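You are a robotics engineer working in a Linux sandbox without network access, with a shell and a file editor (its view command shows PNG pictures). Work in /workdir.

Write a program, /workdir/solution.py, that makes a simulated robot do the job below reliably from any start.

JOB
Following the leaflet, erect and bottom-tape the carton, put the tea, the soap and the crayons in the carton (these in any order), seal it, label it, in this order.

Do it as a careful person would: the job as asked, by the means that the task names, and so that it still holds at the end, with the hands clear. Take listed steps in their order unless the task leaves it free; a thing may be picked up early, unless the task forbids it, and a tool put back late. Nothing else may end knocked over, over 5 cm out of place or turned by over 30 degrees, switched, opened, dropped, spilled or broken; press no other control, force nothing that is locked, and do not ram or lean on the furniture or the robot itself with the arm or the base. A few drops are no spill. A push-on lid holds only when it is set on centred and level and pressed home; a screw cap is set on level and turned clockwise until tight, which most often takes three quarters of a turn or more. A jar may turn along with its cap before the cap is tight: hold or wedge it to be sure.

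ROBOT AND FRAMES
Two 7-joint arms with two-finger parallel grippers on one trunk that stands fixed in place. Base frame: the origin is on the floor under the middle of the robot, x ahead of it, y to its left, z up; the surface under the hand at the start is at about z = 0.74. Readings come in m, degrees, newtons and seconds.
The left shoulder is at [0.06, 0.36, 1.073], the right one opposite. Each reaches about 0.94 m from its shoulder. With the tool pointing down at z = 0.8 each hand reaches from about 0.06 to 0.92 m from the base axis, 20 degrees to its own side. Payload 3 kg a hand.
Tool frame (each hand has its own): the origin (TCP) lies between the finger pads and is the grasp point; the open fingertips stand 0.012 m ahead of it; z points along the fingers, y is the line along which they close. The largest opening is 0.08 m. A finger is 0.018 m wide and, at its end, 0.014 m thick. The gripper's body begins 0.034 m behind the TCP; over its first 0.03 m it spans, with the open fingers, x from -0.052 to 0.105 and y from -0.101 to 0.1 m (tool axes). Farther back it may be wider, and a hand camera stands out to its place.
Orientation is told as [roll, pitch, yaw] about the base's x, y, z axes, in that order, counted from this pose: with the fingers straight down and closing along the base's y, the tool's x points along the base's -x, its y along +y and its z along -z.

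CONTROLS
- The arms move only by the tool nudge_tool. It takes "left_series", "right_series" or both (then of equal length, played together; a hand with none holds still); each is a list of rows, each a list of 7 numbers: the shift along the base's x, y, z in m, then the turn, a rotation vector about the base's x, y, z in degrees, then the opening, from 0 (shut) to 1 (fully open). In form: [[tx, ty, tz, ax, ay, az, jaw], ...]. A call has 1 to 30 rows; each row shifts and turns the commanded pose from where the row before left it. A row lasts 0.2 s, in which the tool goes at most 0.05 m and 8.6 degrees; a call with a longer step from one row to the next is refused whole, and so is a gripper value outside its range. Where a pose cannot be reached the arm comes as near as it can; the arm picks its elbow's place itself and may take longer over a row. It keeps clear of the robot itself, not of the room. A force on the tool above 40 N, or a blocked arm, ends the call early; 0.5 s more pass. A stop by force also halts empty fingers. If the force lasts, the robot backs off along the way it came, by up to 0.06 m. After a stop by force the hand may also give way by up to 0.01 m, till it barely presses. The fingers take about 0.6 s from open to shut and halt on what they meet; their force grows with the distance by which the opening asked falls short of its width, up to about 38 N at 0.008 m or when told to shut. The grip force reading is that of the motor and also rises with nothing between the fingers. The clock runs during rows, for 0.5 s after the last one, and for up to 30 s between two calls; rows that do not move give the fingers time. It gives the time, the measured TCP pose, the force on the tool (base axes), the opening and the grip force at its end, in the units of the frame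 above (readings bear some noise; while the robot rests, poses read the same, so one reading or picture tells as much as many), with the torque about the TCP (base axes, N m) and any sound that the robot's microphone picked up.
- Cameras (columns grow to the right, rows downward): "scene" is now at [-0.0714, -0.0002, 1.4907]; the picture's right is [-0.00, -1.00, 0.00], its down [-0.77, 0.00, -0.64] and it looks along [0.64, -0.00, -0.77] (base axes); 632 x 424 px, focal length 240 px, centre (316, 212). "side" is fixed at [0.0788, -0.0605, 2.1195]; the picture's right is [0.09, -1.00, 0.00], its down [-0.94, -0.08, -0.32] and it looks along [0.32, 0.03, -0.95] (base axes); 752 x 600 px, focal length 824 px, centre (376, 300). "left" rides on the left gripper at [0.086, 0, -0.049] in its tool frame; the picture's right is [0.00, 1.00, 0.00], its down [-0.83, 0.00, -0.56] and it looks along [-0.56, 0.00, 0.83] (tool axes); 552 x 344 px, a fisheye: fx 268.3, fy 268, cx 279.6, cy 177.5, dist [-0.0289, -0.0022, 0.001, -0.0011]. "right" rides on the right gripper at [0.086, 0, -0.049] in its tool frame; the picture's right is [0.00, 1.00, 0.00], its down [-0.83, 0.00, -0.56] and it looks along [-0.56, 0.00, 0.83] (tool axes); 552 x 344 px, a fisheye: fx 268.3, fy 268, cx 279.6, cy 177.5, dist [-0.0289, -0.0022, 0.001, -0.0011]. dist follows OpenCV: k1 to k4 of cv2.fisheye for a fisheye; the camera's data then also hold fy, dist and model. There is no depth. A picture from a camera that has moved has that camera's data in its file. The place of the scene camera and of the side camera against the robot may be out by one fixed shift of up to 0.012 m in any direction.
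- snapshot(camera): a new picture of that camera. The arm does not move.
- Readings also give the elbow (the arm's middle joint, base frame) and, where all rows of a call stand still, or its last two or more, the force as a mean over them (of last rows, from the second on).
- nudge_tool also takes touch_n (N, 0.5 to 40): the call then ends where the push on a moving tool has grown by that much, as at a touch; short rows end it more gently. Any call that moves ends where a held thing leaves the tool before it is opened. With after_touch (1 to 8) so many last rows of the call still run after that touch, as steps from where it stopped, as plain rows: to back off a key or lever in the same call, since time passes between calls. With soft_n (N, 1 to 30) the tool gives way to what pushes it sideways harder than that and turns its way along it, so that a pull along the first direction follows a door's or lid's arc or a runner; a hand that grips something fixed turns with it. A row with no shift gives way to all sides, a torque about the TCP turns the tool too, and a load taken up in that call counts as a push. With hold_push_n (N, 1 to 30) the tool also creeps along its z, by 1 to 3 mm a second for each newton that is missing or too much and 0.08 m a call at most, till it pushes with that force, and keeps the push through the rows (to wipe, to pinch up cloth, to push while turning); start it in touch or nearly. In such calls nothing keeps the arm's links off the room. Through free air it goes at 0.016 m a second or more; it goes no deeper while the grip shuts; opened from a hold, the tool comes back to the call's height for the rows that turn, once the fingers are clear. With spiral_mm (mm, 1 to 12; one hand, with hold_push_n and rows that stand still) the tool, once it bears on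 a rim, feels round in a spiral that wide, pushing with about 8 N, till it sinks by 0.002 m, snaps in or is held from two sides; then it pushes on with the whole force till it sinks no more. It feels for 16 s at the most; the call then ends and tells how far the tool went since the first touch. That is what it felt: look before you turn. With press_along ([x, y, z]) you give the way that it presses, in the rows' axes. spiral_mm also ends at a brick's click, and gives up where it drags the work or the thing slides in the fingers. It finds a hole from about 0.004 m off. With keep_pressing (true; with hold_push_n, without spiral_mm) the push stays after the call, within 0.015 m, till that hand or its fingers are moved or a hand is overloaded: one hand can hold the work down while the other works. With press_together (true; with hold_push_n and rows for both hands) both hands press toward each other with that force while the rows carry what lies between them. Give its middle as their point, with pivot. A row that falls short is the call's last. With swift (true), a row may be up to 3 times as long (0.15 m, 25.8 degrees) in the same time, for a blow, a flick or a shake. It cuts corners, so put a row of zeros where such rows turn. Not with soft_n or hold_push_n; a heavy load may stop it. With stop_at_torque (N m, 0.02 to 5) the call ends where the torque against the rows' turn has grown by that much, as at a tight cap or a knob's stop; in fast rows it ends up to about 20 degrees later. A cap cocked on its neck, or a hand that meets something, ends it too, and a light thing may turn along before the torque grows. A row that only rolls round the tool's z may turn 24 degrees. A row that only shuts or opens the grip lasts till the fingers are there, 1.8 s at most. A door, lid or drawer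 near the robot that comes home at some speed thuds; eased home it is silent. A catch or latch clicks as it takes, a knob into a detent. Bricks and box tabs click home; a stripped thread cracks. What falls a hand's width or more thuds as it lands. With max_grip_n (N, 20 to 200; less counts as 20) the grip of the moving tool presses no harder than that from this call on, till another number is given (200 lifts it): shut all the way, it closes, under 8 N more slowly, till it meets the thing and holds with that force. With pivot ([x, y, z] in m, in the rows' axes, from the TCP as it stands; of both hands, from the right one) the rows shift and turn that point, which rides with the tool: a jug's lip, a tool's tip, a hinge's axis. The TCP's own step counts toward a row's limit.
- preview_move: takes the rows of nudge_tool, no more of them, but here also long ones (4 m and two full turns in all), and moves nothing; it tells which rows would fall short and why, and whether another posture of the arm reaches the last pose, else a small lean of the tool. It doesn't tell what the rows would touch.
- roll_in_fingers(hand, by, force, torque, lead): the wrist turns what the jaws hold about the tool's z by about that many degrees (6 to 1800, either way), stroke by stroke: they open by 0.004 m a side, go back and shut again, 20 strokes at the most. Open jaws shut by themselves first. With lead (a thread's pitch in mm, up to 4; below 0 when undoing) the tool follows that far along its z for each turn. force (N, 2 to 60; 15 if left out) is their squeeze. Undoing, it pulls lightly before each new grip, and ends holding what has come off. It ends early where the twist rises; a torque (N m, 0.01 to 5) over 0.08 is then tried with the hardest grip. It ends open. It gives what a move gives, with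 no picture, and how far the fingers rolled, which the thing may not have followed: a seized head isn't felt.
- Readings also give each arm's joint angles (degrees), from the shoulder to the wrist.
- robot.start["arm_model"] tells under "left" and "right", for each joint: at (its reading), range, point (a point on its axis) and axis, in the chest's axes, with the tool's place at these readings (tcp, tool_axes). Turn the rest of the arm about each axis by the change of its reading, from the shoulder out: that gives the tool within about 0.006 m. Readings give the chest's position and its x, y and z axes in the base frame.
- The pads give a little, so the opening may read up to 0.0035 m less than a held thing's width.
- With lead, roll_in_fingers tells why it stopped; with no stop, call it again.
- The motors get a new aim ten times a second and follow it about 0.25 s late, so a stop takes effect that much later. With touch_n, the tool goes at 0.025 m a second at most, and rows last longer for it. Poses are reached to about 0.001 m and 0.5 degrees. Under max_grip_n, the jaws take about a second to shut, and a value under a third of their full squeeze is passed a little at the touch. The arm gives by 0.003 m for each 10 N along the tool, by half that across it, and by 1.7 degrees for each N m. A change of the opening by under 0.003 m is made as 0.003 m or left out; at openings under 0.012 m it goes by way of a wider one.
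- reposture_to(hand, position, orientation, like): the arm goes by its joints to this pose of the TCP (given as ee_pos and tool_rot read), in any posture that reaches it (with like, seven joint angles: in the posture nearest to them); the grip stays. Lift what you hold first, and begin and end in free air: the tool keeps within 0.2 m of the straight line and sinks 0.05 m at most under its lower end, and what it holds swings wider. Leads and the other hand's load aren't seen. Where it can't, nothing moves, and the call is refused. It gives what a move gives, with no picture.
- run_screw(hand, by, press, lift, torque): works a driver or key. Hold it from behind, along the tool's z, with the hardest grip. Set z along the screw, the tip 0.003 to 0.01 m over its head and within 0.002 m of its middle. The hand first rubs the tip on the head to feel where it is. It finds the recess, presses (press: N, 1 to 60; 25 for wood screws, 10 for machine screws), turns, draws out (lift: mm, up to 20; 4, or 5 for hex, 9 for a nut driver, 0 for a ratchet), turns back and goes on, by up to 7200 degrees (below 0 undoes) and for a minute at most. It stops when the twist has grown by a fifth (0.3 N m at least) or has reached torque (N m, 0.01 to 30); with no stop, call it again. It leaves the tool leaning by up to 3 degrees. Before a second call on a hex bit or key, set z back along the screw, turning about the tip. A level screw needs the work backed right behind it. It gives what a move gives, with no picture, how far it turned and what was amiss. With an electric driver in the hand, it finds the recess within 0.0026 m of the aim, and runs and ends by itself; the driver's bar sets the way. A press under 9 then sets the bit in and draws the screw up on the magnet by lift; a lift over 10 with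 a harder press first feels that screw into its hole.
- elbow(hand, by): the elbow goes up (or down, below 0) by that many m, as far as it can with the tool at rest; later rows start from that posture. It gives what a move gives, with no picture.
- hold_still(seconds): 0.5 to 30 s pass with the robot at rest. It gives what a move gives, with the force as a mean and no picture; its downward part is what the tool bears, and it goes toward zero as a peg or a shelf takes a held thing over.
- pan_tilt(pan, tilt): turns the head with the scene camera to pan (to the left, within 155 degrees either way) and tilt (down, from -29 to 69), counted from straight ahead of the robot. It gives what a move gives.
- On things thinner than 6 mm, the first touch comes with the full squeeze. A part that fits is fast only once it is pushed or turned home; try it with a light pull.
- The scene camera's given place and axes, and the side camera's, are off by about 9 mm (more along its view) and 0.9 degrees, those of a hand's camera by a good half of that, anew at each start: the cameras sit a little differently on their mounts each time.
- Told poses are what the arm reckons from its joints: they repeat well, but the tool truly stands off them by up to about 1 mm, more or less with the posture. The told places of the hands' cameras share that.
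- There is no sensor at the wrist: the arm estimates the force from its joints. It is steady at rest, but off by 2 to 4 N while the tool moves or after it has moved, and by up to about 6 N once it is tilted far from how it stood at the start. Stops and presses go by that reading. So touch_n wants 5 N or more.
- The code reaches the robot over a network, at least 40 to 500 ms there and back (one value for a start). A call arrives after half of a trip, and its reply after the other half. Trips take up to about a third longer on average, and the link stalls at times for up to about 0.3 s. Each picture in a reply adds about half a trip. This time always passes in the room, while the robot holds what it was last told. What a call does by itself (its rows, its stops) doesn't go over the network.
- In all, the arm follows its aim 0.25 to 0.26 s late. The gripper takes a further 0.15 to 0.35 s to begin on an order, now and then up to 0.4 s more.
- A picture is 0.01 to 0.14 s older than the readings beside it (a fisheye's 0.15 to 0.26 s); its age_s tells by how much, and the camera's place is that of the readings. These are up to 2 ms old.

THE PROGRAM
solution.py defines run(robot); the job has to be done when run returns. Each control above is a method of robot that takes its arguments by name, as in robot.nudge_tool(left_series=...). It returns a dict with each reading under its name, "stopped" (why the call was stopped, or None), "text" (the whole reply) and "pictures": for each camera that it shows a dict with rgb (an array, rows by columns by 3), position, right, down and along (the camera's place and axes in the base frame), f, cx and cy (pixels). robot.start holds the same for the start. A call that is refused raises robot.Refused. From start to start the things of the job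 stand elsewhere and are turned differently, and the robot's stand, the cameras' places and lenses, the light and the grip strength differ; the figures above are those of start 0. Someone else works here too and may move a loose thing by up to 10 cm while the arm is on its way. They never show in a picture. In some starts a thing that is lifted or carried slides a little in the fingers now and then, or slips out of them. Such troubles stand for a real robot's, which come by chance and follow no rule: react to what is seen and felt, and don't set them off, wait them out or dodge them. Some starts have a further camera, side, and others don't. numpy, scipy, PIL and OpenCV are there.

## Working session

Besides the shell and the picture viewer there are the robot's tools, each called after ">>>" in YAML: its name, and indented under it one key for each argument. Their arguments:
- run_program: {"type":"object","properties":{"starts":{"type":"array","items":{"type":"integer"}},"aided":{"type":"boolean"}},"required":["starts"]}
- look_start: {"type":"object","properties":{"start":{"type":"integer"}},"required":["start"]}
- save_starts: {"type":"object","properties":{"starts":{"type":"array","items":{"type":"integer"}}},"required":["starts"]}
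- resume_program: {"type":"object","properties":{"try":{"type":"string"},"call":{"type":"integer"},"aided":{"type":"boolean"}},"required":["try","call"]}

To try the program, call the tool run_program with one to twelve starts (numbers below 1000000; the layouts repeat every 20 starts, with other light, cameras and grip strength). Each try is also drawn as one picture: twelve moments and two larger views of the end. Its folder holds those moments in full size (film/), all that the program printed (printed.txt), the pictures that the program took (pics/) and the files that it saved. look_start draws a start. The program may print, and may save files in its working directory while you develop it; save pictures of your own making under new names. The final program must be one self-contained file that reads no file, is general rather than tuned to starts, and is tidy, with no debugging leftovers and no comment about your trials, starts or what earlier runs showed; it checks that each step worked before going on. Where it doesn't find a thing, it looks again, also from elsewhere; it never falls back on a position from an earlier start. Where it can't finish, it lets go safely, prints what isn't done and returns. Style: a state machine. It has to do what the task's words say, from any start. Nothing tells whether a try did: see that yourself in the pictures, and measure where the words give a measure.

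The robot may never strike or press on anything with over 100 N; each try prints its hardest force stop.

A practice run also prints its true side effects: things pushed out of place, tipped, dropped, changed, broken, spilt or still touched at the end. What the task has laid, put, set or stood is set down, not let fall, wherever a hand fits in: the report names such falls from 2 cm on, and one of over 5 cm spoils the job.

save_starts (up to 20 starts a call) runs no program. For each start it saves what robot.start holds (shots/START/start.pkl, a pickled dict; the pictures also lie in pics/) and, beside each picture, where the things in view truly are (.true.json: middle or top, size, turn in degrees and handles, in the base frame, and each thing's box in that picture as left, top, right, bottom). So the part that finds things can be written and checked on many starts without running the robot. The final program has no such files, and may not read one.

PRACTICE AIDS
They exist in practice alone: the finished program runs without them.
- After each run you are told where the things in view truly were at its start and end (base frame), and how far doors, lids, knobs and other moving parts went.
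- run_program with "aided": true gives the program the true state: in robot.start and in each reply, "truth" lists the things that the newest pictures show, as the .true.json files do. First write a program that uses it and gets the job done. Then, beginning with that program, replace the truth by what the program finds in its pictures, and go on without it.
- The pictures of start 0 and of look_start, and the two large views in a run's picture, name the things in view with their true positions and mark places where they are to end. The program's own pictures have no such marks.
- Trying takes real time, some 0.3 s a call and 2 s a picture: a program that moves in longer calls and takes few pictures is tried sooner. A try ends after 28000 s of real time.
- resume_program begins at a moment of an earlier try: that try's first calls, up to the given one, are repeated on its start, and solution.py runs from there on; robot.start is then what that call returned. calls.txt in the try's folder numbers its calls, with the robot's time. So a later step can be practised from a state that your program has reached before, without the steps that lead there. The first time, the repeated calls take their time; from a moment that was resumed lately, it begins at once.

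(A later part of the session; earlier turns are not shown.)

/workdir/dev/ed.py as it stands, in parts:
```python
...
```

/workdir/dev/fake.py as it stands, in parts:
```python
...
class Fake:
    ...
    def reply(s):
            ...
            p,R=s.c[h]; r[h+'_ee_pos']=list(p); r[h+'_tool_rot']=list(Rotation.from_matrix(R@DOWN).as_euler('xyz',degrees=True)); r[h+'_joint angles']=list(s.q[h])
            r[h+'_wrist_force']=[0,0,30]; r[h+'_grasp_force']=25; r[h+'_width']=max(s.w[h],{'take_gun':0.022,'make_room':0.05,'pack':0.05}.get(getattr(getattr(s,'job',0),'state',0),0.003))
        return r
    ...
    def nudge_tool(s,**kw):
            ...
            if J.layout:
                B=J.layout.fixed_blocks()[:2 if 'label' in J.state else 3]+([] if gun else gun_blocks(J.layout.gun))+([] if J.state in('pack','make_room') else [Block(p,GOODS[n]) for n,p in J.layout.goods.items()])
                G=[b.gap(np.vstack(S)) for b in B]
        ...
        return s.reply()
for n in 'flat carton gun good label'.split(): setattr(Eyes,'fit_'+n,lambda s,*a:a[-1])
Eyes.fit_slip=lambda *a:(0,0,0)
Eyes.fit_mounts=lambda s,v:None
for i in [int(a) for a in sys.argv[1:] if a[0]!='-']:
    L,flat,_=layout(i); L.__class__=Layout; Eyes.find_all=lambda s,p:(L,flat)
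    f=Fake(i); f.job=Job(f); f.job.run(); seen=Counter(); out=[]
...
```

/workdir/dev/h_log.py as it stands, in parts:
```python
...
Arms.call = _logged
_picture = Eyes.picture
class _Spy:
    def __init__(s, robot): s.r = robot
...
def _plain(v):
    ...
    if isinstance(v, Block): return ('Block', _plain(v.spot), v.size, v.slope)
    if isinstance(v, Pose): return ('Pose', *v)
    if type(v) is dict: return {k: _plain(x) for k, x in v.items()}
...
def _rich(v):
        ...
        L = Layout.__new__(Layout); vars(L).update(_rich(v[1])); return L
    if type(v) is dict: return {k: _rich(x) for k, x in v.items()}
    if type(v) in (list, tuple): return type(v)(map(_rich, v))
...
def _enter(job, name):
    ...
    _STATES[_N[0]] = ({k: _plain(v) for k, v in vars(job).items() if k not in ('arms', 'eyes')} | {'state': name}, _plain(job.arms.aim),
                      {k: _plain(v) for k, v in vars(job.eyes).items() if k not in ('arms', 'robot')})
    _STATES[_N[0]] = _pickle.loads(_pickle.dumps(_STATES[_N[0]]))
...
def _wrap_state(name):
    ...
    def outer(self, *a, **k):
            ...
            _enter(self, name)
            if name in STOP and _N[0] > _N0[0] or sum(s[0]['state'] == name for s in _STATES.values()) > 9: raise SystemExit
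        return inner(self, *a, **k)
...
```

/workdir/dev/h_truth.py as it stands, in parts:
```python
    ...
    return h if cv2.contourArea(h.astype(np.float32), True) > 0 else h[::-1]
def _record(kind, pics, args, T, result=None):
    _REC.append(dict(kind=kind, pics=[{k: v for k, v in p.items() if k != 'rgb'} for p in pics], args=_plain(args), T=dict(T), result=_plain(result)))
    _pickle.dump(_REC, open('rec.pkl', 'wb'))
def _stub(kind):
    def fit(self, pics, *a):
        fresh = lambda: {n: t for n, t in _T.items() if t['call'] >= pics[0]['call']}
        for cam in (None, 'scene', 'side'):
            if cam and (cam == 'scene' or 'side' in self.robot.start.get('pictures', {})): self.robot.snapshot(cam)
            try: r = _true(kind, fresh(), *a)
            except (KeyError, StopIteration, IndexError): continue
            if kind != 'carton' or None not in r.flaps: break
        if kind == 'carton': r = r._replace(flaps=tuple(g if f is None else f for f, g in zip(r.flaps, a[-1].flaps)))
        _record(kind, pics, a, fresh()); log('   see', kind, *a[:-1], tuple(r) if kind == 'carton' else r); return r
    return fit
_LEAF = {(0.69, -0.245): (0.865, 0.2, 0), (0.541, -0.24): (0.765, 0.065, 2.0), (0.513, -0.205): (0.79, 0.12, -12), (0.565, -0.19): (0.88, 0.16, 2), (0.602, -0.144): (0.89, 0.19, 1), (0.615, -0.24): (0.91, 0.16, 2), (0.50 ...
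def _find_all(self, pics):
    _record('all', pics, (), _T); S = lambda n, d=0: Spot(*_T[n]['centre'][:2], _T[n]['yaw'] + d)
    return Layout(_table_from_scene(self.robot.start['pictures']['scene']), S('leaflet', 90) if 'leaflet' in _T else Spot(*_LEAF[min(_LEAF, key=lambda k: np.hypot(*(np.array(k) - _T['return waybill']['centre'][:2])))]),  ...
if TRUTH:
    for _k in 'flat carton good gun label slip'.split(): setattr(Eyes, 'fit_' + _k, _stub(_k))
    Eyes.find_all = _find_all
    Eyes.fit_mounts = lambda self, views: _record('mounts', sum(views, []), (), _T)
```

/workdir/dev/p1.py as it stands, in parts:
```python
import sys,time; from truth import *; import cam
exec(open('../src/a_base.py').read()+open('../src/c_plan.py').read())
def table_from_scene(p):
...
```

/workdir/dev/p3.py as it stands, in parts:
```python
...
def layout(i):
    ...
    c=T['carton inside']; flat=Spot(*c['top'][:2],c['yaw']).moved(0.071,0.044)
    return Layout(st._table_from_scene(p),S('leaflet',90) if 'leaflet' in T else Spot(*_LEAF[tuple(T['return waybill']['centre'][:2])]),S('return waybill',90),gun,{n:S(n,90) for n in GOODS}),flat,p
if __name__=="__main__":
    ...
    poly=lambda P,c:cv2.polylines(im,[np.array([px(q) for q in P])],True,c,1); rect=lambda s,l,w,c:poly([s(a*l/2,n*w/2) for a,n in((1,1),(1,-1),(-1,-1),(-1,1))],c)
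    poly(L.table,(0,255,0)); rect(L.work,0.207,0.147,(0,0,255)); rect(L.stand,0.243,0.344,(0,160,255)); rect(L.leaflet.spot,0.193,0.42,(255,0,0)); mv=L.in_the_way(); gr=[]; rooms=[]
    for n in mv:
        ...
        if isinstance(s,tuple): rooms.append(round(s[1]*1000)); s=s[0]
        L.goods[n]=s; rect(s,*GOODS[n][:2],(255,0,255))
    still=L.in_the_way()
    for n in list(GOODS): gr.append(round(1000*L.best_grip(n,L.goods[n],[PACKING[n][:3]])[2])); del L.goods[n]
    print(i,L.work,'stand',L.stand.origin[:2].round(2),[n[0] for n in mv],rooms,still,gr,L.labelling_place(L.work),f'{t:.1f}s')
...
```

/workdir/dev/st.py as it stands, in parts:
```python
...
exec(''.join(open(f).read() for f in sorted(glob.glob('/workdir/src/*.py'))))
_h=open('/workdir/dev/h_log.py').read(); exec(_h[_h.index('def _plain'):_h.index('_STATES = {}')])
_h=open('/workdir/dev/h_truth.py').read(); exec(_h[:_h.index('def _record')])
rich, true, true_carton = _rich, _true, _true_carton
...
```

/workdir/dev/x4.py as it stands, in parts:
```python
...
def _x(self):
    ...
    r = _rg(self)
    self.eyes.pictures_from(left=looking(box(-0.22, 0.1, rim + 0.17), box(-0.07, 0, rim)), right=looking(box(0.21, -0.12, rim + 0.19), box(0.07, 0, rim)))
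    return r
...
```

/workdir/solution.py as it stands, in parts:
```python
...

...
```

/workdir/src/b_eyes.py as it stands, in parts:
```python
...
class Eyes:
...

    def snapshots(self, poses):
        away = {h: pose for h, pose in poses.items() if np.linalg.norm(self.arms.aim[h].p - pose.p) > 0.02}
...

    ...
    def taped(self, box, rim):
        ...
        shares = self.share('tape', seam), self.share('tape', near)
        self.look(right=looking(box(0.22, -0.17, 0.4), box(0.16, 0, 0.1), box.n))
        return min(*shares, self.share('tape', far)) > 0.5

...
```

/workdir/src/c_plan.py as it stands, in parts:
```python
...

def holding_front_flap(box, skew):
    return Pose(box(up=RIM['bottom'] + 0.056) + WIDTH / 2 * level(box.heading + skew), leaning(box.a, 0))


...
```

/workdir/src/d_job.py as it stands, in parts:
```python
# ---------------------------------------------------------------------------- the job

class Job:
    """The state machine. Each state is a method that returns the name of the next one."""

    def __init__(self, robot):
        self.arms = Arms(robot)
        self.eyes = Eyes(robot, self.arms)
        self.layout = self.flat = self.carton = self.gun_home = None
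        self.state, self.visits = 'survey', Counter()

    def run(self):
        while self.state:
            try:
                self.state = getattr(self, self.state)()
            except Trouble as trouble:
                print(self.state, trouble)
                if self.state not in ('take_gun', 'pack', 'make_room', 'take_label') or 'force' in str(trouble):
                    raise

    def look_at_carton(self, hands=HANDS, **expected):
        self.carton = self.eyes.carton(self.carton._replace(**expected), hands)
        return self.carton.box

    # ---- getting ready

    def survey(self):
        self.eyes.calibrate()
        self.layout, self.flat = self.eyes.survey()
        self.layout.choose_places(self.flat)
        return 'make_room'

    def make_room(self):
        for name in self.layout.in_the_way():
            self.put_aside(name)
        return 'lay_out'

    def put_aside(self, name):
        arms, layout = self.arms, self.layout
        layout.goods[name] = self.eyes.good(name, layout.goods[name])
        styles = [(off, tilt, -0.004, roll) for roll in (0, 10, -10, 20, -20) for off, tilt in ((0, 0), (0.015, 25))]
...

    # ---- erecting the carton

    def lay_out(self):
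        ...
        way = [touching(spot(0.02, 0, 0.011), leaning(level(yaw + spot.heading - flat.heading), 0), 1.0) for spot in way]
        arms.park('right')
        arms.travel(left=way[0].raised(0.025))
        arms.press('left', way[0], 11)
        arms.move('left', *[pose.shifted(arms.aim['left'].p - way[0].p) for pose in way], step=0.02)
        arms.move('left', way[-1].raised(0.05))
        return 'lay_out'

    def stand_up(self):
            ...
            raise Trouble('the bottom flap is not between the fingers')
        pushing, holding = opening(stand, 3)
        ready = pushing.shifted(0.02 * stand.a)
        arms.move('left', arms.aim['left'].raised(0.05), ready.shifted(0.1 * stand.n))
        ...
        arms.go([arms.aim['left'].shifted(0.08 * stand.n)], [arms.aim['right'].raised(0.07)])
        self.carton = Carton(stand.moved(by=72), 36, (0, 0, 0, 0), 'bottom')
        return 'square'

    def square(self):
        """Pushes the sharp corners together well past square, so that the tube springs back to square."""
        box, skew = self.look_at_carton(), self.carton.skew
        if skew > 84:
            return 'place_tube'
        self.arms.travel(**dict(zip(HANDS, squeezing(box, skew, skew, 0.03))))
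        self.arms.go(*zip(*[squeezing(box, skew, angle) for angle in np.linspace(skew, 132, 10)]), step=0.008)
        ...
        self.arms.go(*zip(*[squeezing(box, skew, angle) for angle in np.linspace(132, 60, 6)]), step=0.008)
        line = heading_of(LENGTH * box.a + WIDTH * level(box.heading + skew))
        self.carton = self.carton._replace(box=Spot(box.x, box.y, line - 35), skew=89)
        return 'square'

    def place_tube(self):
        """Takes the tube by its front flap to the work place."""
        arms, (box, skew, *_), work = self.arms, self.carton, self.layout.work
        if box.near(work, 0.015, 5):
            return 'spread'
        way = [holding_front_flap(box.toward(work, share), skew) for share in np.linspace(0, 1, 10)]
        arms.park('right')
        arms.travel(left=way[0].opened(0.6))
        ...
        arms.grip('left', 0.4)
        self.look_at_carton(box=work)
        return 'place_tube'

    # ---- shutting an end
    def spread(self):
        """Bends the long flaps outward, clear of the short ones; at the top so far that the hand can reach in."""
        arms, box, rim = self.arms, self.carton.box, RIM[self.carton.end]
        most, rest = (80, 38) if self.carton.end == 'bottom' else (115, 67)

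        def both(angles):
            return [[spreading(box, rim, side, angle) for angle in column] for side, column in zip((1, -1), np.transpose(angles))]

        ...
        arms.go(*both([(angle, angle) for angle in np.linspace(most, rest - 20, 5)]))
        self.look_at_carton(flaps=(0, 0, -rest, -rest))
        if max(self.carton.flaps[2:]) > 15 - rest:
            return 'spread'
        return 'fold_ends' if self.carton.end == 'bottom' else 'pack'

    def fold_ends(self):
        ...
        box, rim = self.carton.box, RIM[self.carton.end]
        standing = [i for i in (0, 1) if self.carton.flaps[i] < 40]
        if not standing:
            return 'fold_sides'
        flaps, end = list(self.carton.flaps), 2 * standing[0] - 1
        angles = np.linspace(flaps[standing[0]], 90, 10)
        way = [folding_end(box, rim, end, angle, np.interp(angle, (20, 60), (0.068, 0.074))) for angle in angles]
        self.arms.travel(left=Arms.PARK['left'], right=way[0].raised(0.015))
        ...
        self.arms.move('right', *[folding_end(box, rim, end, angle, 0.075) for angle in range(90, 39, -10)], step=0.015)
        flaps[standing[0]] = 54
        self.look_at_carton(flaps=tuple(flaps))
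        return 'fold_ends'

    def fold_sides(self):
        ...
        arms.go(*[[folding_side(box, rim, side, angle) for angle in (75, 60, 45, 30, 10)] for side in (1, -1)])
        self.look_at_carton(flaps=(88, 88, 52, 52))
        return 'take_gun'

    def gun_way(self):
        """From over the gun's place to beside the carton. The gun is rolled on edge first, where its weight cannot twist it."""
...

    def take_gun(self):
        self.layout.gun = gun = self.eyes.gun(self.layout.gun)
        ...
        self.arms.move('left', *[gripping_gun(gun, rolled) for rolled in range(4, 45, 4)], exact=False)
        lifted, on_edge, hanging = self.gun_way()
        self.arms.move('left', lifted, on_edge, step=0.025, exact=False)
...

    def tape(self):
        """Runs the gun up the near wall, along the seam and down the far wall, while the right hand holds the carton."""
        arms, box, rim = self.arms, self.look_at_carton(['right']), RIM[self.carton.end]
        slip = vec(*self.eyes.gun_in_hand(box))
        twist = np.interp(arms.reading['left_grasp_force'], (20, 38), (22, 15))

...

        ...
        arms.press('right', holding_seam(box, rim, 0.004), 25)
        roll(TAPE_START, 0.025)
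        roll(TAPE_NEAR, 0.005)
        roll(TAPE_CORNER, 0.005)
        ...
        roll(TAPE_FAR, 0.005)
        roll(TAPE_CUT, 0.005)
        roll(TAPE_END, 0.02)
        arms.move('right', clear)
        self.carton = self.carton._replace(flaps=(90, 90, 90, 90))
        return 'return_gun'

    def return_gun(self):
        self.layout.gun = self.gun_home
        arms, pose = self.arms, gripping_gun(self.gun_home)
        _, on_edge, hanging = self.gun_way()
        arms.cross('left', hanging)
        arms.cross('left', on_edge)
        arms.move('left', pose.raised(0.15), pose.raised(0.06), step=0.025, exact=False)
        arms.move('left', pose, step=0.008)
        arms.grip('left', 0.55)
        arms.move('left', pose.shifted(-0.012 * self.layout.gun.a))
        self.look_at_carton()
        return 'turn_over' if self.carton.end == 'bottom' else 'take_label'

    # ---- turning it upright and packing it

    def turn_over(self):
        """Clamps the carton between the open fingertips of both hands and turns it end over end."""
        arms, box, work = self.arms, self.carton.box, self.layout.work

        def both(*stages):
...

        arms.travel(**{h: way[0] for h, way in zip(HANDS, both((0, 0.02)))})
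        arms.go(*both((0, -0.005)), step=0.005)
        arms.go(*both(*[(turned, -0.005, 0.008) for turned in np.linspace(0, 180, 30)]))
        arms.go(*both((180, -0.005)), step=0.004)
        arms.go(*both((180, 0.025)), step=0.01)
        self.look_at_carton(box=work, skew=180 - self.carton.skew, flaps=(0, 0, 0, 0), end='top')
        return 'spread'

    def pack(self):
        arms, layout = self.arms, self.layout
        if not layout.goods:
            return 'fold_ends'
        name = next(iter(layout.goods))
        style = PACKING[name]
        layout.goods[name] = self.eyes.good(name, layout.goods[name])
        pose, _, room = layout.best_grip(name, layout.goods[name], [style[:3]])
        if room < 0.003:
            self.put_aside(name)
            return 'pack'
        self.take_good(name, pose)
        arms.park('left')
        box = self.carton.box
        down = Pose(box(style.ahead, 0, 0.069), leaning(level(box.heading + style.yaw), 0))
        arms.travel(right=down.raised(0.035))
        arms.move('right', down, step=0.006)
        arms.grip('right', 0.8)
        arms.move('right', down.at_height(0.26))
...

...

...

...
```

```bash
cd /workdir && python3 - <<'E'
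s=open('src/d_job.py').read()
def part(a,b): return s[s.index(a):s.index(b)]
def rep(t,*pairs):
    for a,b in zip(pairs[::2],pairs[1::2]):
        assert t.count(a)==1,a; t=t.replace(a,b)
    return t
new='''# ---------------------------------------------------------------------------- the job

class Job:
    """The state machine. Each state is a method that returns the name of the next one.

    survey > make_room > lay_out > stand_up > inspect. From there on, inspect checks the carton after
    each step and picks the next: square, place_tube, spread, fold_ends, fold_sides, take_gun (> tape >
    return_gun > check_gun), turn_over, spread, pack, the same folding and taping, place_parcel,
    take_label (> stick_label), finish. Any trouble leads to recover, too much of it to give_up.
    """

    STEPS = ('erect the carton', 'tape the bottom', *(f'pack the {name}' for name in GOODS), 'tape the top', 'label the carton')
    MOST_VISITS = 9

    def __init__(self, robot):
        self.arms = Arms(robot)
        self.eyes = Eyes(robot, self.arms)
        self.state, self.visits, self.done = 'survey', Counter(), set()
        self.layout = self.flat = None
        self.carton = self.before = None                # the carton as last seen or expected, and as it was before the step
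        self.gun_home = self.good_home = None           # where what is in the hands came from
        self.packed = {}

    def run(self):
        while self.state:
            self.visits[self.state] += 1
            if self.state != 'inspect' and self.visits[self.state] > self.MOST_VISITS:
                self.state = 'give_up'
            try:
                self.state = getattr(self, self.state)()
            except (Trouble, self.arms.robot.Refused) as trouble:
                print(f'{self.state}: {trouble}')
                self.state = 'recover'
        missing = [step for step in self.STEPS if step not in self.done]
        print('Not done: ' + ', '.join(missing) if missing else 'The carton is packed, sealed and labelled.')

    def expect(self, **changes):
        self.before, self.carton = self.carton, self.carton._replace(**changes)

    def look_at_carton(self):
        """Measures the carton. Tells whether it stands."""
        seen = self.eyes.carton(*filter(None, (self.carton, self.before)))
        self.flat, self.carton, self.before = (None, seen, None) if isinstance(seen, Carton) else (seen, None, None)
        return self.carton is not None

    def inspect(self):
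        if not self.look_at_carton():
            return 'lay_out'
        box, skew, flaps, end = self.carton
        if flaps == SEALED:
            return 'check_tape'
        if end == 'bottom' and skew < 84 and max(flaps) < 20:
            return 'square'
        self.done.add('erect the carton')
        if not box.near(self.layout.work, *((0.015, 5) if end == 'bottom' and abs(flaps[2]) < 10 else (0.05, 20))):
            return 'place_tube'
        if end == 'top':
            self.layout.open_carton = box
            for name in [name for name in self.layout.goods if self.eyes.holds(box, name)]:
                self.packed[name] = self.layout.goods.pop(name)
                self.done.add(f'pack the {name}')
            if self.layout.goods:
                return 'pack' if max(flaps[2:]) < -52 else 'spread'
        if min(flaps[:2]) < 40:
            return 'fold_ends' if max(flaps[2:]) < -23 else 'spread'
        return 'fold_sides' if min(flaps[2:]) < 25 else 'take_gun'

    def check_tape(self):
        box, _, _, end = self.carton
        if f'tape the {end}' in self.done or self.eyes.taped(box, RIM[end]):
            self.done.add(f'tape the {end}')
        elif self.visits['tape'] < 2:
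            return 'take_gun'
        return 'turn_over' if end == 'bottom' else 'check_label'

    def check_label(self):
        if self.eyes.labelled(label_place(self.carton.box), RIM['top'] + CARD):
            self.done.add('label the carton')
            return 'finish'
        return 'place_parcel'

    def finish(self):
        self.arms.park()

    # ---- trouble

    def withdraw(self):
        """Puts a good in the hand back, and takes the hands away from the work."""
        arms = self.arms
        if arms.holds('right') and self.good_home:
            self.set_down(self.good_home)
        free = [h for h in HANDS if not (h == 'left' and self.gun_home and arms.holds(h))]
        arms.go(**{h: [arms.aim[h].opened(min(arms.width(h) / 0.08 + 0.2, 1))] for h in free})
        arms.go(**{h: [arms.aim[h].shifted(-0.015 * arms.aim[h].R[:, 2])] for h in free}, exact=False)
        arms.park(*free)

    def recover(self):
        self.withdraw()
        if self.gun_home:
            return 'return_gun' if self.arms.holds('left') else 'check_gun'
        return 'inspect' if self.carton else 'make_room' if self.layout and self.layout.work else 'survey'

    def give_up(self):
        for action in self.withdraw, self.drop_nothing, self.withdraw:
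            with suppress(Trouble, self.arms.robot.Refused):
                action()

    def drop_nothing(self):
        """Lowers whatever the hands still hold till it rests on something."""
        self.gun_home = self.good_home = None
        for hand in filter(self.arms.holds, HANDS):
            with suppress(Trouble):
                self.arms.move(hand, self.arms.aim[hand].at_height(0.02), step=0.005, exact=False)

    # ---- getting ready

    def survey(self):
        self.layout, self.flat = self.eyes.survey()
        self.layout.choose_places(self.flat)
        return 'make_room'

    def make_room(self):
        names = self.layout.in_the_way()
        if not names:
            return 'lay_out'
        name = max(names, key=lambda name: round(self.layout.best_grip(name, MOVING)[2], 3))
        self.layout.goods[name] = self.eyes.good(name, self.layout.goods[name])
        if name in self.layout.in_the_way():
            self.put_aside(name)
        return 'make_room'

    def put_aside(self, name):
        pose, spot, room = self.layout.best_grip(name, MOVING)
        if room < 0.001:
            return self.drag(name)
        goal, room = self.layout.free_place(name)
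        if room < 0:
            raise Trouble(f'there is no room to put the {name} aside')
        self.take_good(name, pose)
        self.set_down(Pose(goal.world(spot.local(pose.p)), goal.axes @ spot.axes.T @ pose.R, pose.jaw))
        self.layout.goods[name].spot = goal
        if not self.eyes.good_in_place(name, self.layout.goods[name]):
            self.layout.goods[name] = self.eyes.good(name, self.layout.goods[name])

    def drag(self, name):
        arms, (pose, shift) = self.arms, self.layout.best_drag(name)
        arms.travel(right=pose.raised(0.02))
        arms.press('right', pose, 9)
        arms.move('right', arms.aim['right'].shifted(shift), step=0.006)

    def take_good(self, name, pose):
        good = self.layout.goods[name]
        self.arms.travel(right=pose.raised(0.05))
        if not self.eyes.good_in_place(name, good):
            raise Trouble(f'the {name} has been moved')
        self.arms.move('right', pose, step=0.015)
        if abs(self.arms.grip('right', 0.0) - good.size[1]) > 0.006:
            raise Trouble(f'the {name} is not between the fingers')
        self.good_home = pose

    def set_down(self, pose):
        self.arms.travel(right=pose.raised(0.02).opened(None))
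        with suppress(Trouble):                         # if it has slid in the fingers, it meets the table early
            self.arms.move('right', pose.raised(0.001).opened(None), step=0.006)
        self.arms.grip('right', pose.jaw)
        self.good_home = None
        self.arms.move('right', pose.raised(0.1))

'''
new+=rep(part("    # ---- erecting the carton","    def gun_way"),
"""        arms.park('right')
        arms.travel(left=way[0].raised(0.025))
        arms.press('left', way[0], 11)
""","""        arms.park('right')
        arms.travel(left=way[0].raised(0.025))
        if not self.eyes.flat_in_place(flat):
            raise Trouble('the flat carton has been moved')
        arms.press('left', way[0], 11)
""",
"        pushing, holding = opening(stand, 3)\n","        self.before, self.carton = flat, Carton(stand.moved(by=72), 40, (0, 0, 0, -27), 'bottom')\n        pushing, holding = opening(stand, 3)\n",
"""        self.carton = Carton(stand.moved(by=72), 36, (0, 0, 0, 0), 'bottom')
        return 'square'
""","        return 'inspect'\n",
"""        box, skew = self.look_at_carton(), self.carton.skew
        if skew > 84:
            return 'place_tube'
""","""        box, skew, *_ = self.carton
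        self.expect(box=Spot(box.x, box.y, heading_of(LENGTH * box.a + WIDTH * level(box.heading + skew)) - 35), skew=88)
""",
"""        line = heading_of(LENGTH * box.a + WIDTH * level(box.heading + skew))
        self.carton = self.carton._replace(box=Spot(box.x, box.y, line - 35), skew=89)
        return 'square'
""","        return 'inspect'\n",
"""        arms, (box, skew, *_), work = self.arms, self.carton, self.layout.work
        if box.near(work, 0.015, 5):
            return 'spread'
        way = [holding_front_flap(box.toward(work, share), skew) for share in np.linspace(0, 1, 10)]
""","""        arms, carton, work = self.arms, self.carton, self.layout.work
        way = [holding_front_flap(carton.box.toward(work, share), *carton[1:]) for share in np.linspace(0, 1, 10)]
""",
"""        self.look_at_carton(box=work)
        return 'place_tube'
""","""        self.carton = carton._replace(box=work)
        return 'inspect'
""",
"""        self.look_at_carton(flaps=(0, 0, -rest, -rest))
        if max(self.carton.flaps[2:]) > 15 - rest:
            return 'spread'
        return 'fold_ends' if self.carton.end == 'bottom' else 'pack'
""","""        self.carton = self.carton._replace(flaps=(0, 0, -rest, -rest))
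        return 'inspect'
""",
"""        standing = [i for i in (0, 1) if self.carton.flaps[i] < 40]
        if not standing:
            return 'fold_sides'
        flaps, end = list(self.carton.flaps), 2 * standing[0] - 1
        angles = np.linspace(flaps[standing[0]], 90, 10)
""","""        flaps = list(self.carton.flaps)
        standing, end = (0, -1) if flaps[0] < 40 else (1, 1)
        angles = np.linspace(flaps[standing], 90, 10)
""",
"""        flaps[standing[0]] = 54
        self.look_at_carton(flaps=tuple(flaps))
        return 'fold_ends'
""","""        flaps[standing] = 54
        self.carton = self.carton._replace(flaps=tuple(flaps))
        return 'inspect'
""",
"""        self.look_at_carton(flaps=(88, 88, 52, 52))
        return 'take_gun'
""","""        self.carton = self.carton._replace(flaps=(88, 88, 48, 48))
        return 'inspect'

    # ---- taping
""").replace("self.expect(box=Spot","self.carton = self.carton._replace(box=Spot")
new+=part("    def gun_way","    def take_gun")+'''    def lift_gun(self):
        arms, gun = self.arms, self.layout.gun
        pose = gripping_gun(gun).opened(0.55)
        behind = pose.shifted(-0.012 * gun.a)
        arms.travel(left=behind.raised(0.06)._replace(R=turn(30 * UP) @ pose.R))
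        arms.move('left', behind.raised(0.06))
        if not self.eyes.gun_in_place(gun):
            raise Trouble('the gun has been moved')
        arms.move('left', behind, pose, step=0.01)
        if abs(arms.grip('left', 0.0) - 0.022) > 0.004:
            raise Trouble("the gun's handle is not between the fingers")
        self.gun_home = self.gun_home or gun
        arms.move('left', *[gripping_gun(gun, rolled) for rolled in range(4, 45, 4)], exact=False)

    def set_gun_down(self):
        pose = gripping_gun(self.gun_home)
        self.layout.gun = self.gun_home
        self.arms.move('left', pose.raised(0.15), pose.raised(0.06), step=0.025, exact=False)
        with suppress(Trouble):                         # if it has slid in the fingers, it meets the table early
            self.arms.move('left', pose, step=0.008)
        self.arms.grip('left', 0.55)
        self.arms.move('left', self.arms.aim['left'].shifted(-0.012 * self.gun_home.a))

    def take_gun(self):
        self.layout.gun = self.eyes.gun(self.layout.gun)
        self.lift_gun()
'''+part("        lifted, on_edge, hanging = self.gun_way()","    def tape(self)")
new+=rep(part("    def tape(self)","    def return_gun"),
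"""        arms, box, rim = self.arms, self.look_at_carton(['right']), RIM[self.carton.end]
        slip = vec(*self.eyes.gun_in_hand(box))
""","""        arms, box, rim = self.arms, self.carton.box, RIM[self.carton.end]
        if not self.eyes.carton(self.carton).box.near(box, 0.008, 3):
            raise Trouble('the carton has been moved')
        slip = self.eyes.gun_slip()
""",
"        roll(TAPE_START, 0.025)\n","        self.expect(flaps=SEALED)\n        roll(TAPE_START, 0.025)\n",
"""        roll(TAPE_CUT, 0.005)
        roll(TAPE_END, 0.02)
""","""        arms.heard = ''
        for stage in TAPE_CUT:
            roll([stage], 0.005)
            if 'snap' in arms.heard:
                break
        roll([(*stage[:3], 0), *TAPE_END], 0.02)
""",
"        self.carton = self.carton._replace(flaps=(90, 90, 90, 90))\n","")
new+='''    def return_gun(self):
        _, on_edge, hanging = self.gun_way()
        self.arms.move('left', self.arms.aim['left'].at_height(hanging.p[2] - TABLE - 0.02), exact=False)
        if self.arms.aim['left'].R[2, 0] < -0.4:
            self.arms.cross('left', hanging)
            self.arms.cross('left', on_edge)
        self.set_gun_down()
        return 'check_gun'

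    def check_gun(self):
        self.layout.gun = self.eyes.gun(self.layout.gun)
        if self.layout.gun.near(self.gun_home, 0.02, 12) or self.visits['check_gun'] > 4:
            self.gun_home = None
            return 'inspect'
        self.lift_gun()
        self.set_gun_down()
        return 'check_gun'

'''
new+=rep(part("    # ---- turning it upright","    def pack(self)"),
"        arms.go(*both((0, -0.005)), step=0.005)\n","        arms.go(*both((0, -0.005)), step=0.005)\n        self.expect(box=work, skew=180 - self.carton.skew, flaps=(0, 0, 0, 0), end='top')\n",
"""        self.look_at_carton(box=work, skew=180 - self.carton.skew, flaps=(0, 0, 0, 0), end='top')
        return 'spread'
""","        self.visits.clear()\n        return 'inspect'\n")
new+='''    def pack(self):
        arms, layout, box = self.arms, self.layout, self.carton.box
        name = next(iter(layout.goods))
        good = layout.goods[name] = self.eyes.good(name, layout.goods[name])
        style, (ahead, yaw) = packing_style(name, good.size), BERTHS[name]
        pose, _, room = layout.best_grip(name, [style])
        if room < 0.003:
            self.put_aside(name)
            return 'pack'
        arms.park('left')
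        self.take_good(name, pose)
        floor = 2 * CARD + (self.packed['soap'].size[2] if name == 'crayons' else 0)
        down = Pose(box(ahead, 0, max(0.069, floor + good.size[2] + style.over_top - 0.002)), leaning(level(box.heading + yaw), 0))
        arms.travel(right=down.raised(0.035))
        with suppress(Trouble):                         # if it has slid in the fingers, it meets the floor early
            arms.move('right', down, step=0.006)
        arms.grip('right', pose.jaw)
        self.good_home = None
        arms.move('right', down.at_height(0.26))
        return 'inspect'

    # ---- labelling

    def place_parcel(self):
        """Slides the sealed carton between both hands to where it leaves room at the feeder."""
        box = self.carton.box
        goal = self.layout.labelling_place(box)
        if box.near(goal, 0.015, 180) or self.visits['place_parcel'] > 2:
            return 'take_label'

        def both(spot, gap):
            return [[pushing_parcel(spot, side, gap)] for side in (1, -1)]

        self.arms.travel(**{h: way[0] for h, way in zip(HANDS, both(box, 0.012))})
        self.arms.go(*both(box, -0.002), step=0.005)
        self.carton = self.carton._replace(box=goal)
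        self.arms.go(*both(goal, -0.002), step=0.01)
        self.arms.go(*both(goal, 0.012), step=0.01)
        return 'inspect'

'''
new+=rep(s[s.index("    def take_label"):],"""        self.look_at_carton()
        arms.park()
        return None
""","        return 'inspect'\n",
"        return 'stick_label'\n","        self.eyes.glance('right')\n        return 'stick_label'\n")
open('src/d_job.py','w').write(new)
import sys; sys.path.insert(0,'dev')
from ed import sub
sub('src/c_plan.py',"""def holding_front_flap(box, skew):
    return Pose(box(up=RIM['bottom'] + 0.056) + WIDTH / 2 * level(box.heading + skew), leaning(box.a, 0))
""","""def holding_front_flap(box, skew, flaps, end):
    fold = turn(box.a * flaps[2])
    return Pose(box(up=RIM[end]) + WIDTH / 2 * level(box.heading + skew) + 0.056 * fold @ UP, fold @ leaning(box.a, 0))
""")
h=open('dev/h_truth.py').read()
h=h[:h.index('def _record')]+[l for l in h.splitlines(True) if l.startswith('_LEAF')][0]+'''def _record(kind, pics, args, T, result=None):
    _REC.append(dict(kind=kind, pics=[{k: v for k, v in p.items() if k != 'rgb'} for p in pics], args=_plain(args), T=dict(T), result=_plain(result)))
    _pickle.dump(_REC, open('rec.pkl', 'wb'))
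_LAST = [[], None]; _DBG = []
_develop = Eyes.develop
def _dev(self, snaps): _LAST[0] = [p for _, p in snaps]; _record('look', _LAST[0], (), {}); return _develop(self, snaps)
Eyes.develop = _dev
_fit = Shape.fit
def _f(self, *a):
    r = _fit(self, *a); _DBG.append((*self.dbg, bool(r))); return r
Shape.fit = _f
_share = Eyes.share
def _s(self, colour, points):
    r = _share(self, colour, points); log('   share', _sys._getframe(1).f_code.co_name, colour, round(float(r), 3)); return r
Eyes.share = _s
def _watch(method, kind):
    inner = getattr(Eyes, method)
    def outer(self, *a):
        _DBG.clear(); hand = self.arms.pose('left')
        try: r = inner(self, *a)
        except Trouble: log('   see', kind, 'FAILED', _DBG); raise
        T = {n: t for n, t in _T.items() if t['call'] >= _LAST[0][0]['call']}
        a = (hand,) if kind == 'slip' else a[:1] if kind == 'carton' else a
        if kind == 'mounts': _record(kind, _LAST[0], (), T); log('   see survey', _DBG); return r
        _record(kind, _LAST[0], a, T, r if kind != 'inplace' else bool(r))
        V = lambda v: vec(*v.box, v.skew, *[np.nan if f is None else f for f in v.flaps]) if isinstance(v, Carton) else vec(*v.spot) if isinstance(v, Block) else vec(*v)
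        F = lambda v: ' '.join('%.0f' % x if abs(x) > 9 else '%.1f' % x for x in np.r_[v[:2] * 1000, v[2:]])
        try: e = V(r) - V(_true(kind, T, *a)); e[2] = wrap(e[2], 180); err = ('ERR ' if (abs(e[:3]) > (0.004, 0.004, 2.5)).any() or (abs(e[3:]) > 8).any() else 'err ') + F(e)
        except Exception: err = ''
        log('   see', kind, a[0] if kind in ('good', 'inplace') else '', bool(r) if kind == 'inplace' else F(V(r)), getattr(r, 'size', '') if kind == 'good' else '', err, *_DBG)
        return r
    setattr(Eyes, method, outer)
for _m, _k in dict(flat='flat', carton='carton', good='good', gun='gun', label='label', gun_slip='slip', survey='mounts', good_in_place='inplace').items(): _watch(_m, _k)
_print = print
def print(*a, **k):
    _print(*a, **k)
    if 'file' not in k: log('!!', *a)
'''
open('dev/h_truth.py','w').write(h)
sub('dev/h_log.py',"_picture = Eyes.picture\n","",
"if k not in ('arms', 'robot')})","if k not in ('arms', 'robot', 'pictures')})",
"    if isinstance(v, Pose): return","    if isinstance(v, Table): return ('Table', v.corners)\n    if isinstance(v, Pose): return",
"    if type(v) is dict: return {k: _rich","    if type(v) is tuple and v and isinstance(v[0], str) and v[0] == 'Table':\n        L = Table.__new__(Table); L.corners = v[1]; return L\n    if type(v) is dict: return {k: _rich",
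" or sum(s[0]['state'] == name for s in _STATES.values()) > 9","")
sub('dev/st.py',"_h.index('def _record')","_h.index('_LEAF =')")
sub('dev/p3.py',"return Layout(st._table_from_scene(p),","tab=Table.__new__(Table); tab.corners=st._table_from_scene(p)\n    return Layout(tab,","{n:S(n,90) for n in GOODS})","{n:Block(S(n,90),GOODS[n]) for n in GOODS})","poly(L.table,","poly(L.table.corners,","L.goods[n]=s;","L.goods[n].spot=s;","L.best_grip(n,L.goods[n],[PACKING[n][:3]])","L.best_grip(n,[PACKING[n]])")
sub('dev/fake.py',"""for n in 'flat carton gun good label'.split(): setattr(Eyes,'fit_'+n,lambda s,*a:a[-1])
Eyes.fit_slip=lambda *a:(0,0,0)
Eyes.fit_mounts=lambda s,v:None
""","""Shape.fit=lambda s,p,t=None:Fit(getattr(s,'size',0)==GOODS.get(s.name),s.guess,vec(*s.rest),s)
Eyes.develop=lambda s,v:None
Eyes.share=lambda s,c,p:{'card':0,'paper':f.job.visits['stick_label']}.get(c,c in IN if c in GOODS else 1)
_pack=Job.pack
def pack(s):
    n=next(iter(s.layout.goods)); r=_pack(s)
    if r=='inspect': IN.add(n)
    return r
Job.pack=pack
_drag=Job.drag
def drag(s,n):
    _drag(s,n); g=s.layout.goods[n]; sh=s.layout.best_drag(n)[1]; g.spot=Spot(*(g.spot.origin+sh)[:2],g.spot.heading); f.out.append(f'DRAG{n}/{sh.round(2)}')
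Job.drag=drag
st.print=lambda m:m.startswith('The c') or f.out.append('!!'+m+'/')
""","Eyes.find_all=lambda s,p:(L,flat)","Eyes.survey=lambda s:([s.snapshots(p) for p in s.OVERVIEWS],(L,flat))[1]; IN=set()",
"[Block(p,GOODS[n]) for n,p in J.layout.goods.items()]","list(J.layout.goods.values())",
"{'take_gun':0.022,'make_room':0.05,'pack':0.05}.get(getattr(getattr(s,'job',0),'state',0),0.003)","({'take_gun':0.022,'tape':0.022} if h=='left' else {'make_room':0.05,'pack':0.05}).get(getattr(getattr(s,'job',0),'state',0),0.003)")
sub('dev/F','pictures_from','snapshots')
E
./B; export OMP_NUM_THREADS=1; time bash dev/F
```

```text
0 (0.490, -0.030) heading 0.0	    take_gun/lift_gun+12 l7; take_gun/lift_gun+12 l7
1 (0.390, -0.060) heading 0.0	    take_gun/+6 wide82; return_gun/+5 wide82; inspect/pf+3 REFl(e0 g-9 s0); inspect/pf+3 REFl(e0 g3 s0); take_gun/+6 wide82; return_gun/+5 wide82
2 (0.460, 0.240) heading -10.0	    inspect/pf+3 REFl(e0 g-2 s0); check_tape/pf+3 REFr(e28 g192 s0); check_tape/pf+3 REFr(e28 g192 s0); inspect/pf+3 REFl(e0 g-11 s0); tape/+27 ob0s44:-1; tape/+27 ob0s44:-5
3 (0.490, 0.120) heading -15.0	    inspect/pf+3 REFl(e0 g-7 s0)
4 (0.490, 0.210) heading -10.0	    return_gun/set_gun_down+3 l7; check_tape/pf+3 REFr(e33 g211 s0); check_tape/pf+3 REFr(e33 g211 s0); inspect/pf+3 REFl(e0 g-4 s0); return_gun/set_gun_down+3 l7
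5 (0.510, 0.140) heading -10.0	    take_gun/lift_gun+12 l7; check_tape/pf+3 REFr(e17 g218 s0); check_tape/pf+3 REFr(e17 g218 s0); inspect/pf+3 REFl(e0 g2 s0); take_gun/lift_gun+12 l7
6 (0.440, 0.130) heading -20.0	    inspect/pf+3 REFl(e0 g2 s0); take_gun/lift_gun+12 l7; inspect/pf+3 REFl(e0 g-21 s0); pack/drag+2 r4; DRAGsoap/[0.05 0.03 0.  ]; take_gun/lift_gun+12 l7
7 (0.450, -0.060) heading 0.0	    inspect/pf+3 REFl(e0 g3 s0)
8 (0.470, 0.230) heading -10.0	    inspect/pf+3 REFl(e0 g6 s0); take_gun/lift_gun+12 l7; check_tape/pf+3 REFr(e29 g198 s0); check_tape/pf+3 REFr(e29 g198 s0); inspect/pf+3 REFl(e0 g-10 s0); take_gun/lift_gun+12 l7; stick_label/+6 r7
9 (0.440, -0.030) heading 5.0	    take_gun/lift_gun+12 l7; take_gun/+6 wide75; return_gun/+5 wide75; inspect/pf+3 REFl(e0 g-3 s0); return_gun/+5 wide75
10 (0.540, 0.050) heading 5.0	    check_tape/pf+3 REFr(e45 g179 s0); check_tape/pf+3 REFr(e45 g179 s0)
11 (0.450, 0.250) heading -10.0	    inspect/pf+3 REFl(e0 g-8 s0); take_gun/lift_gun+12 l7; check_tape/pf+3 REFr(e26 g186 s0); check_tape/pf+3 REFr(e26 g186 s0); inspect/pf+3 REFl(e0 g-12 s0); DRAGcrayons/[-0.05 -0.03  0.  ]; take_gun/lift_gun+12 l7; tape/+27 ob0s44:2; tape/+27 ob0s44:-2
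12 (0.530, 0.040) heading 5.0	    take_gun/lift_gun+12 l7; check_tape/pf+3 REFr(e33 g181 s0); check_tape/pf+3 REFr(e33 g181 s0); DRAGsoap/[-0.03  0.05  0.  ]; DRAGsoap/[0.   0.02 0.  ]; take_gun/lift_gun+12 l7
13 (0.510, 0.150) heading -10.0	    check_tape/pf+3 REFr(e21 g218 s0); check_tape/pf+3 REFr(e21 g218 s0); inspect/pf+3 REFl(e0 g2 s0)
14 (0.450, -0.050) heading -10.0	    take_gun/lift_gun+12 l7; take_gun/+6 wide61; return_gun/+5 wide61; return_gun/set_gun_down+3 l7; check_gun/pf+3 l7; inspect/pf+3 REFl(e0 g2 s0); check_gun/pf+3 l7
15 (0.410, -0.060) heading 0.0	    make_room/set_down+1 ob1s59:2; make_room/set_down+3 ob1s59:2; take_gun/lift_gun+12 l7; take_gun/+6 wide84; return_gun/+5 wide84; inspect/pf+3 REFl(e0 g-10 s0); return_gun/+5 wide84
16 (0.530, 0.040) heading 5.0	    take_gun/lift_gun+12 l7; check_tape/pf+3 REFr(e33 g181 s0); check_tape/pf+3 REFr(e33 g181 s0); take_gun/lift_gun+12 l7
17 (0.350, -0.060) heading 0.0	    take_gun/lift_gun+12 l7; take_gun/+6 wide116; return_gun/+5 wide116; inspect/pf+3 REFl(e0 g1 s0); inspect/pf+3 REFl(e0 g-17 s0); pack/take_good+2 r4; pack/set_down+3 ob1s56:3; tape/+27 ob0s44:2; return_gun/+5 wide116
18 (0.440, -0.050) heading 0.0	    take_gun/+6 wide66; return_gun/+5 wide66; inspect/pf+3 REFl(e0 g-4 s0); take_gun/+6 wide66; tape/+27 ob0s44:1; tape/+27 ob0s44:-4; return_gun/+5 wide66
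19 (0.410, 0.290) heading -10.0	    inspect/pf+3 REFl(e0 g-29 s0); fold_ends/+7 REFr(e3 g169 s0); fold_ends/+7 REFr(e3 g169 s0); inspect/pf+3 rerr15 r4; return_gun/set_gun_down+3 l7; check_tape/pf+3 REFr(e22 g165 s0); check_tape/pf+3 REFr(e22 g165 s0); return_gun/set_gun_down+3 l7
real	2m18.540s
user	3m59.179s
sys	0m21.484s
```

```bash
cd /workdir && python3 - <<'E'
import sys; sys.path.insert(0,'dev')
from ed import sub
sub('src/b_eyes.py',"self.look(right=looking(box(0.22, -0.17, 0.4), box(0.16, 0, 0.1), box.n))","self.look(right=looking(box(0.2, -0.08, 0.37), box(0.22, -0.04), -level(60)))")
E
./B; cd dev; export OMP_NUM_THREADS=1; ONLY=check_tape,turn_over,take_label,place_parcel python3 fake.py 8 10 19
```

```text
8 (0.470, 0.230) heading -10.0 stand [0.47 0.23] 299 3391 77 
    
10 (0.540, 0.050) heading 5.0 stand [0.55 0.05] 299 3405 77 
    
19 (0.410, 0.290) heading -10.0 stand [0.42 0.23] 290 3301 74 
    
```

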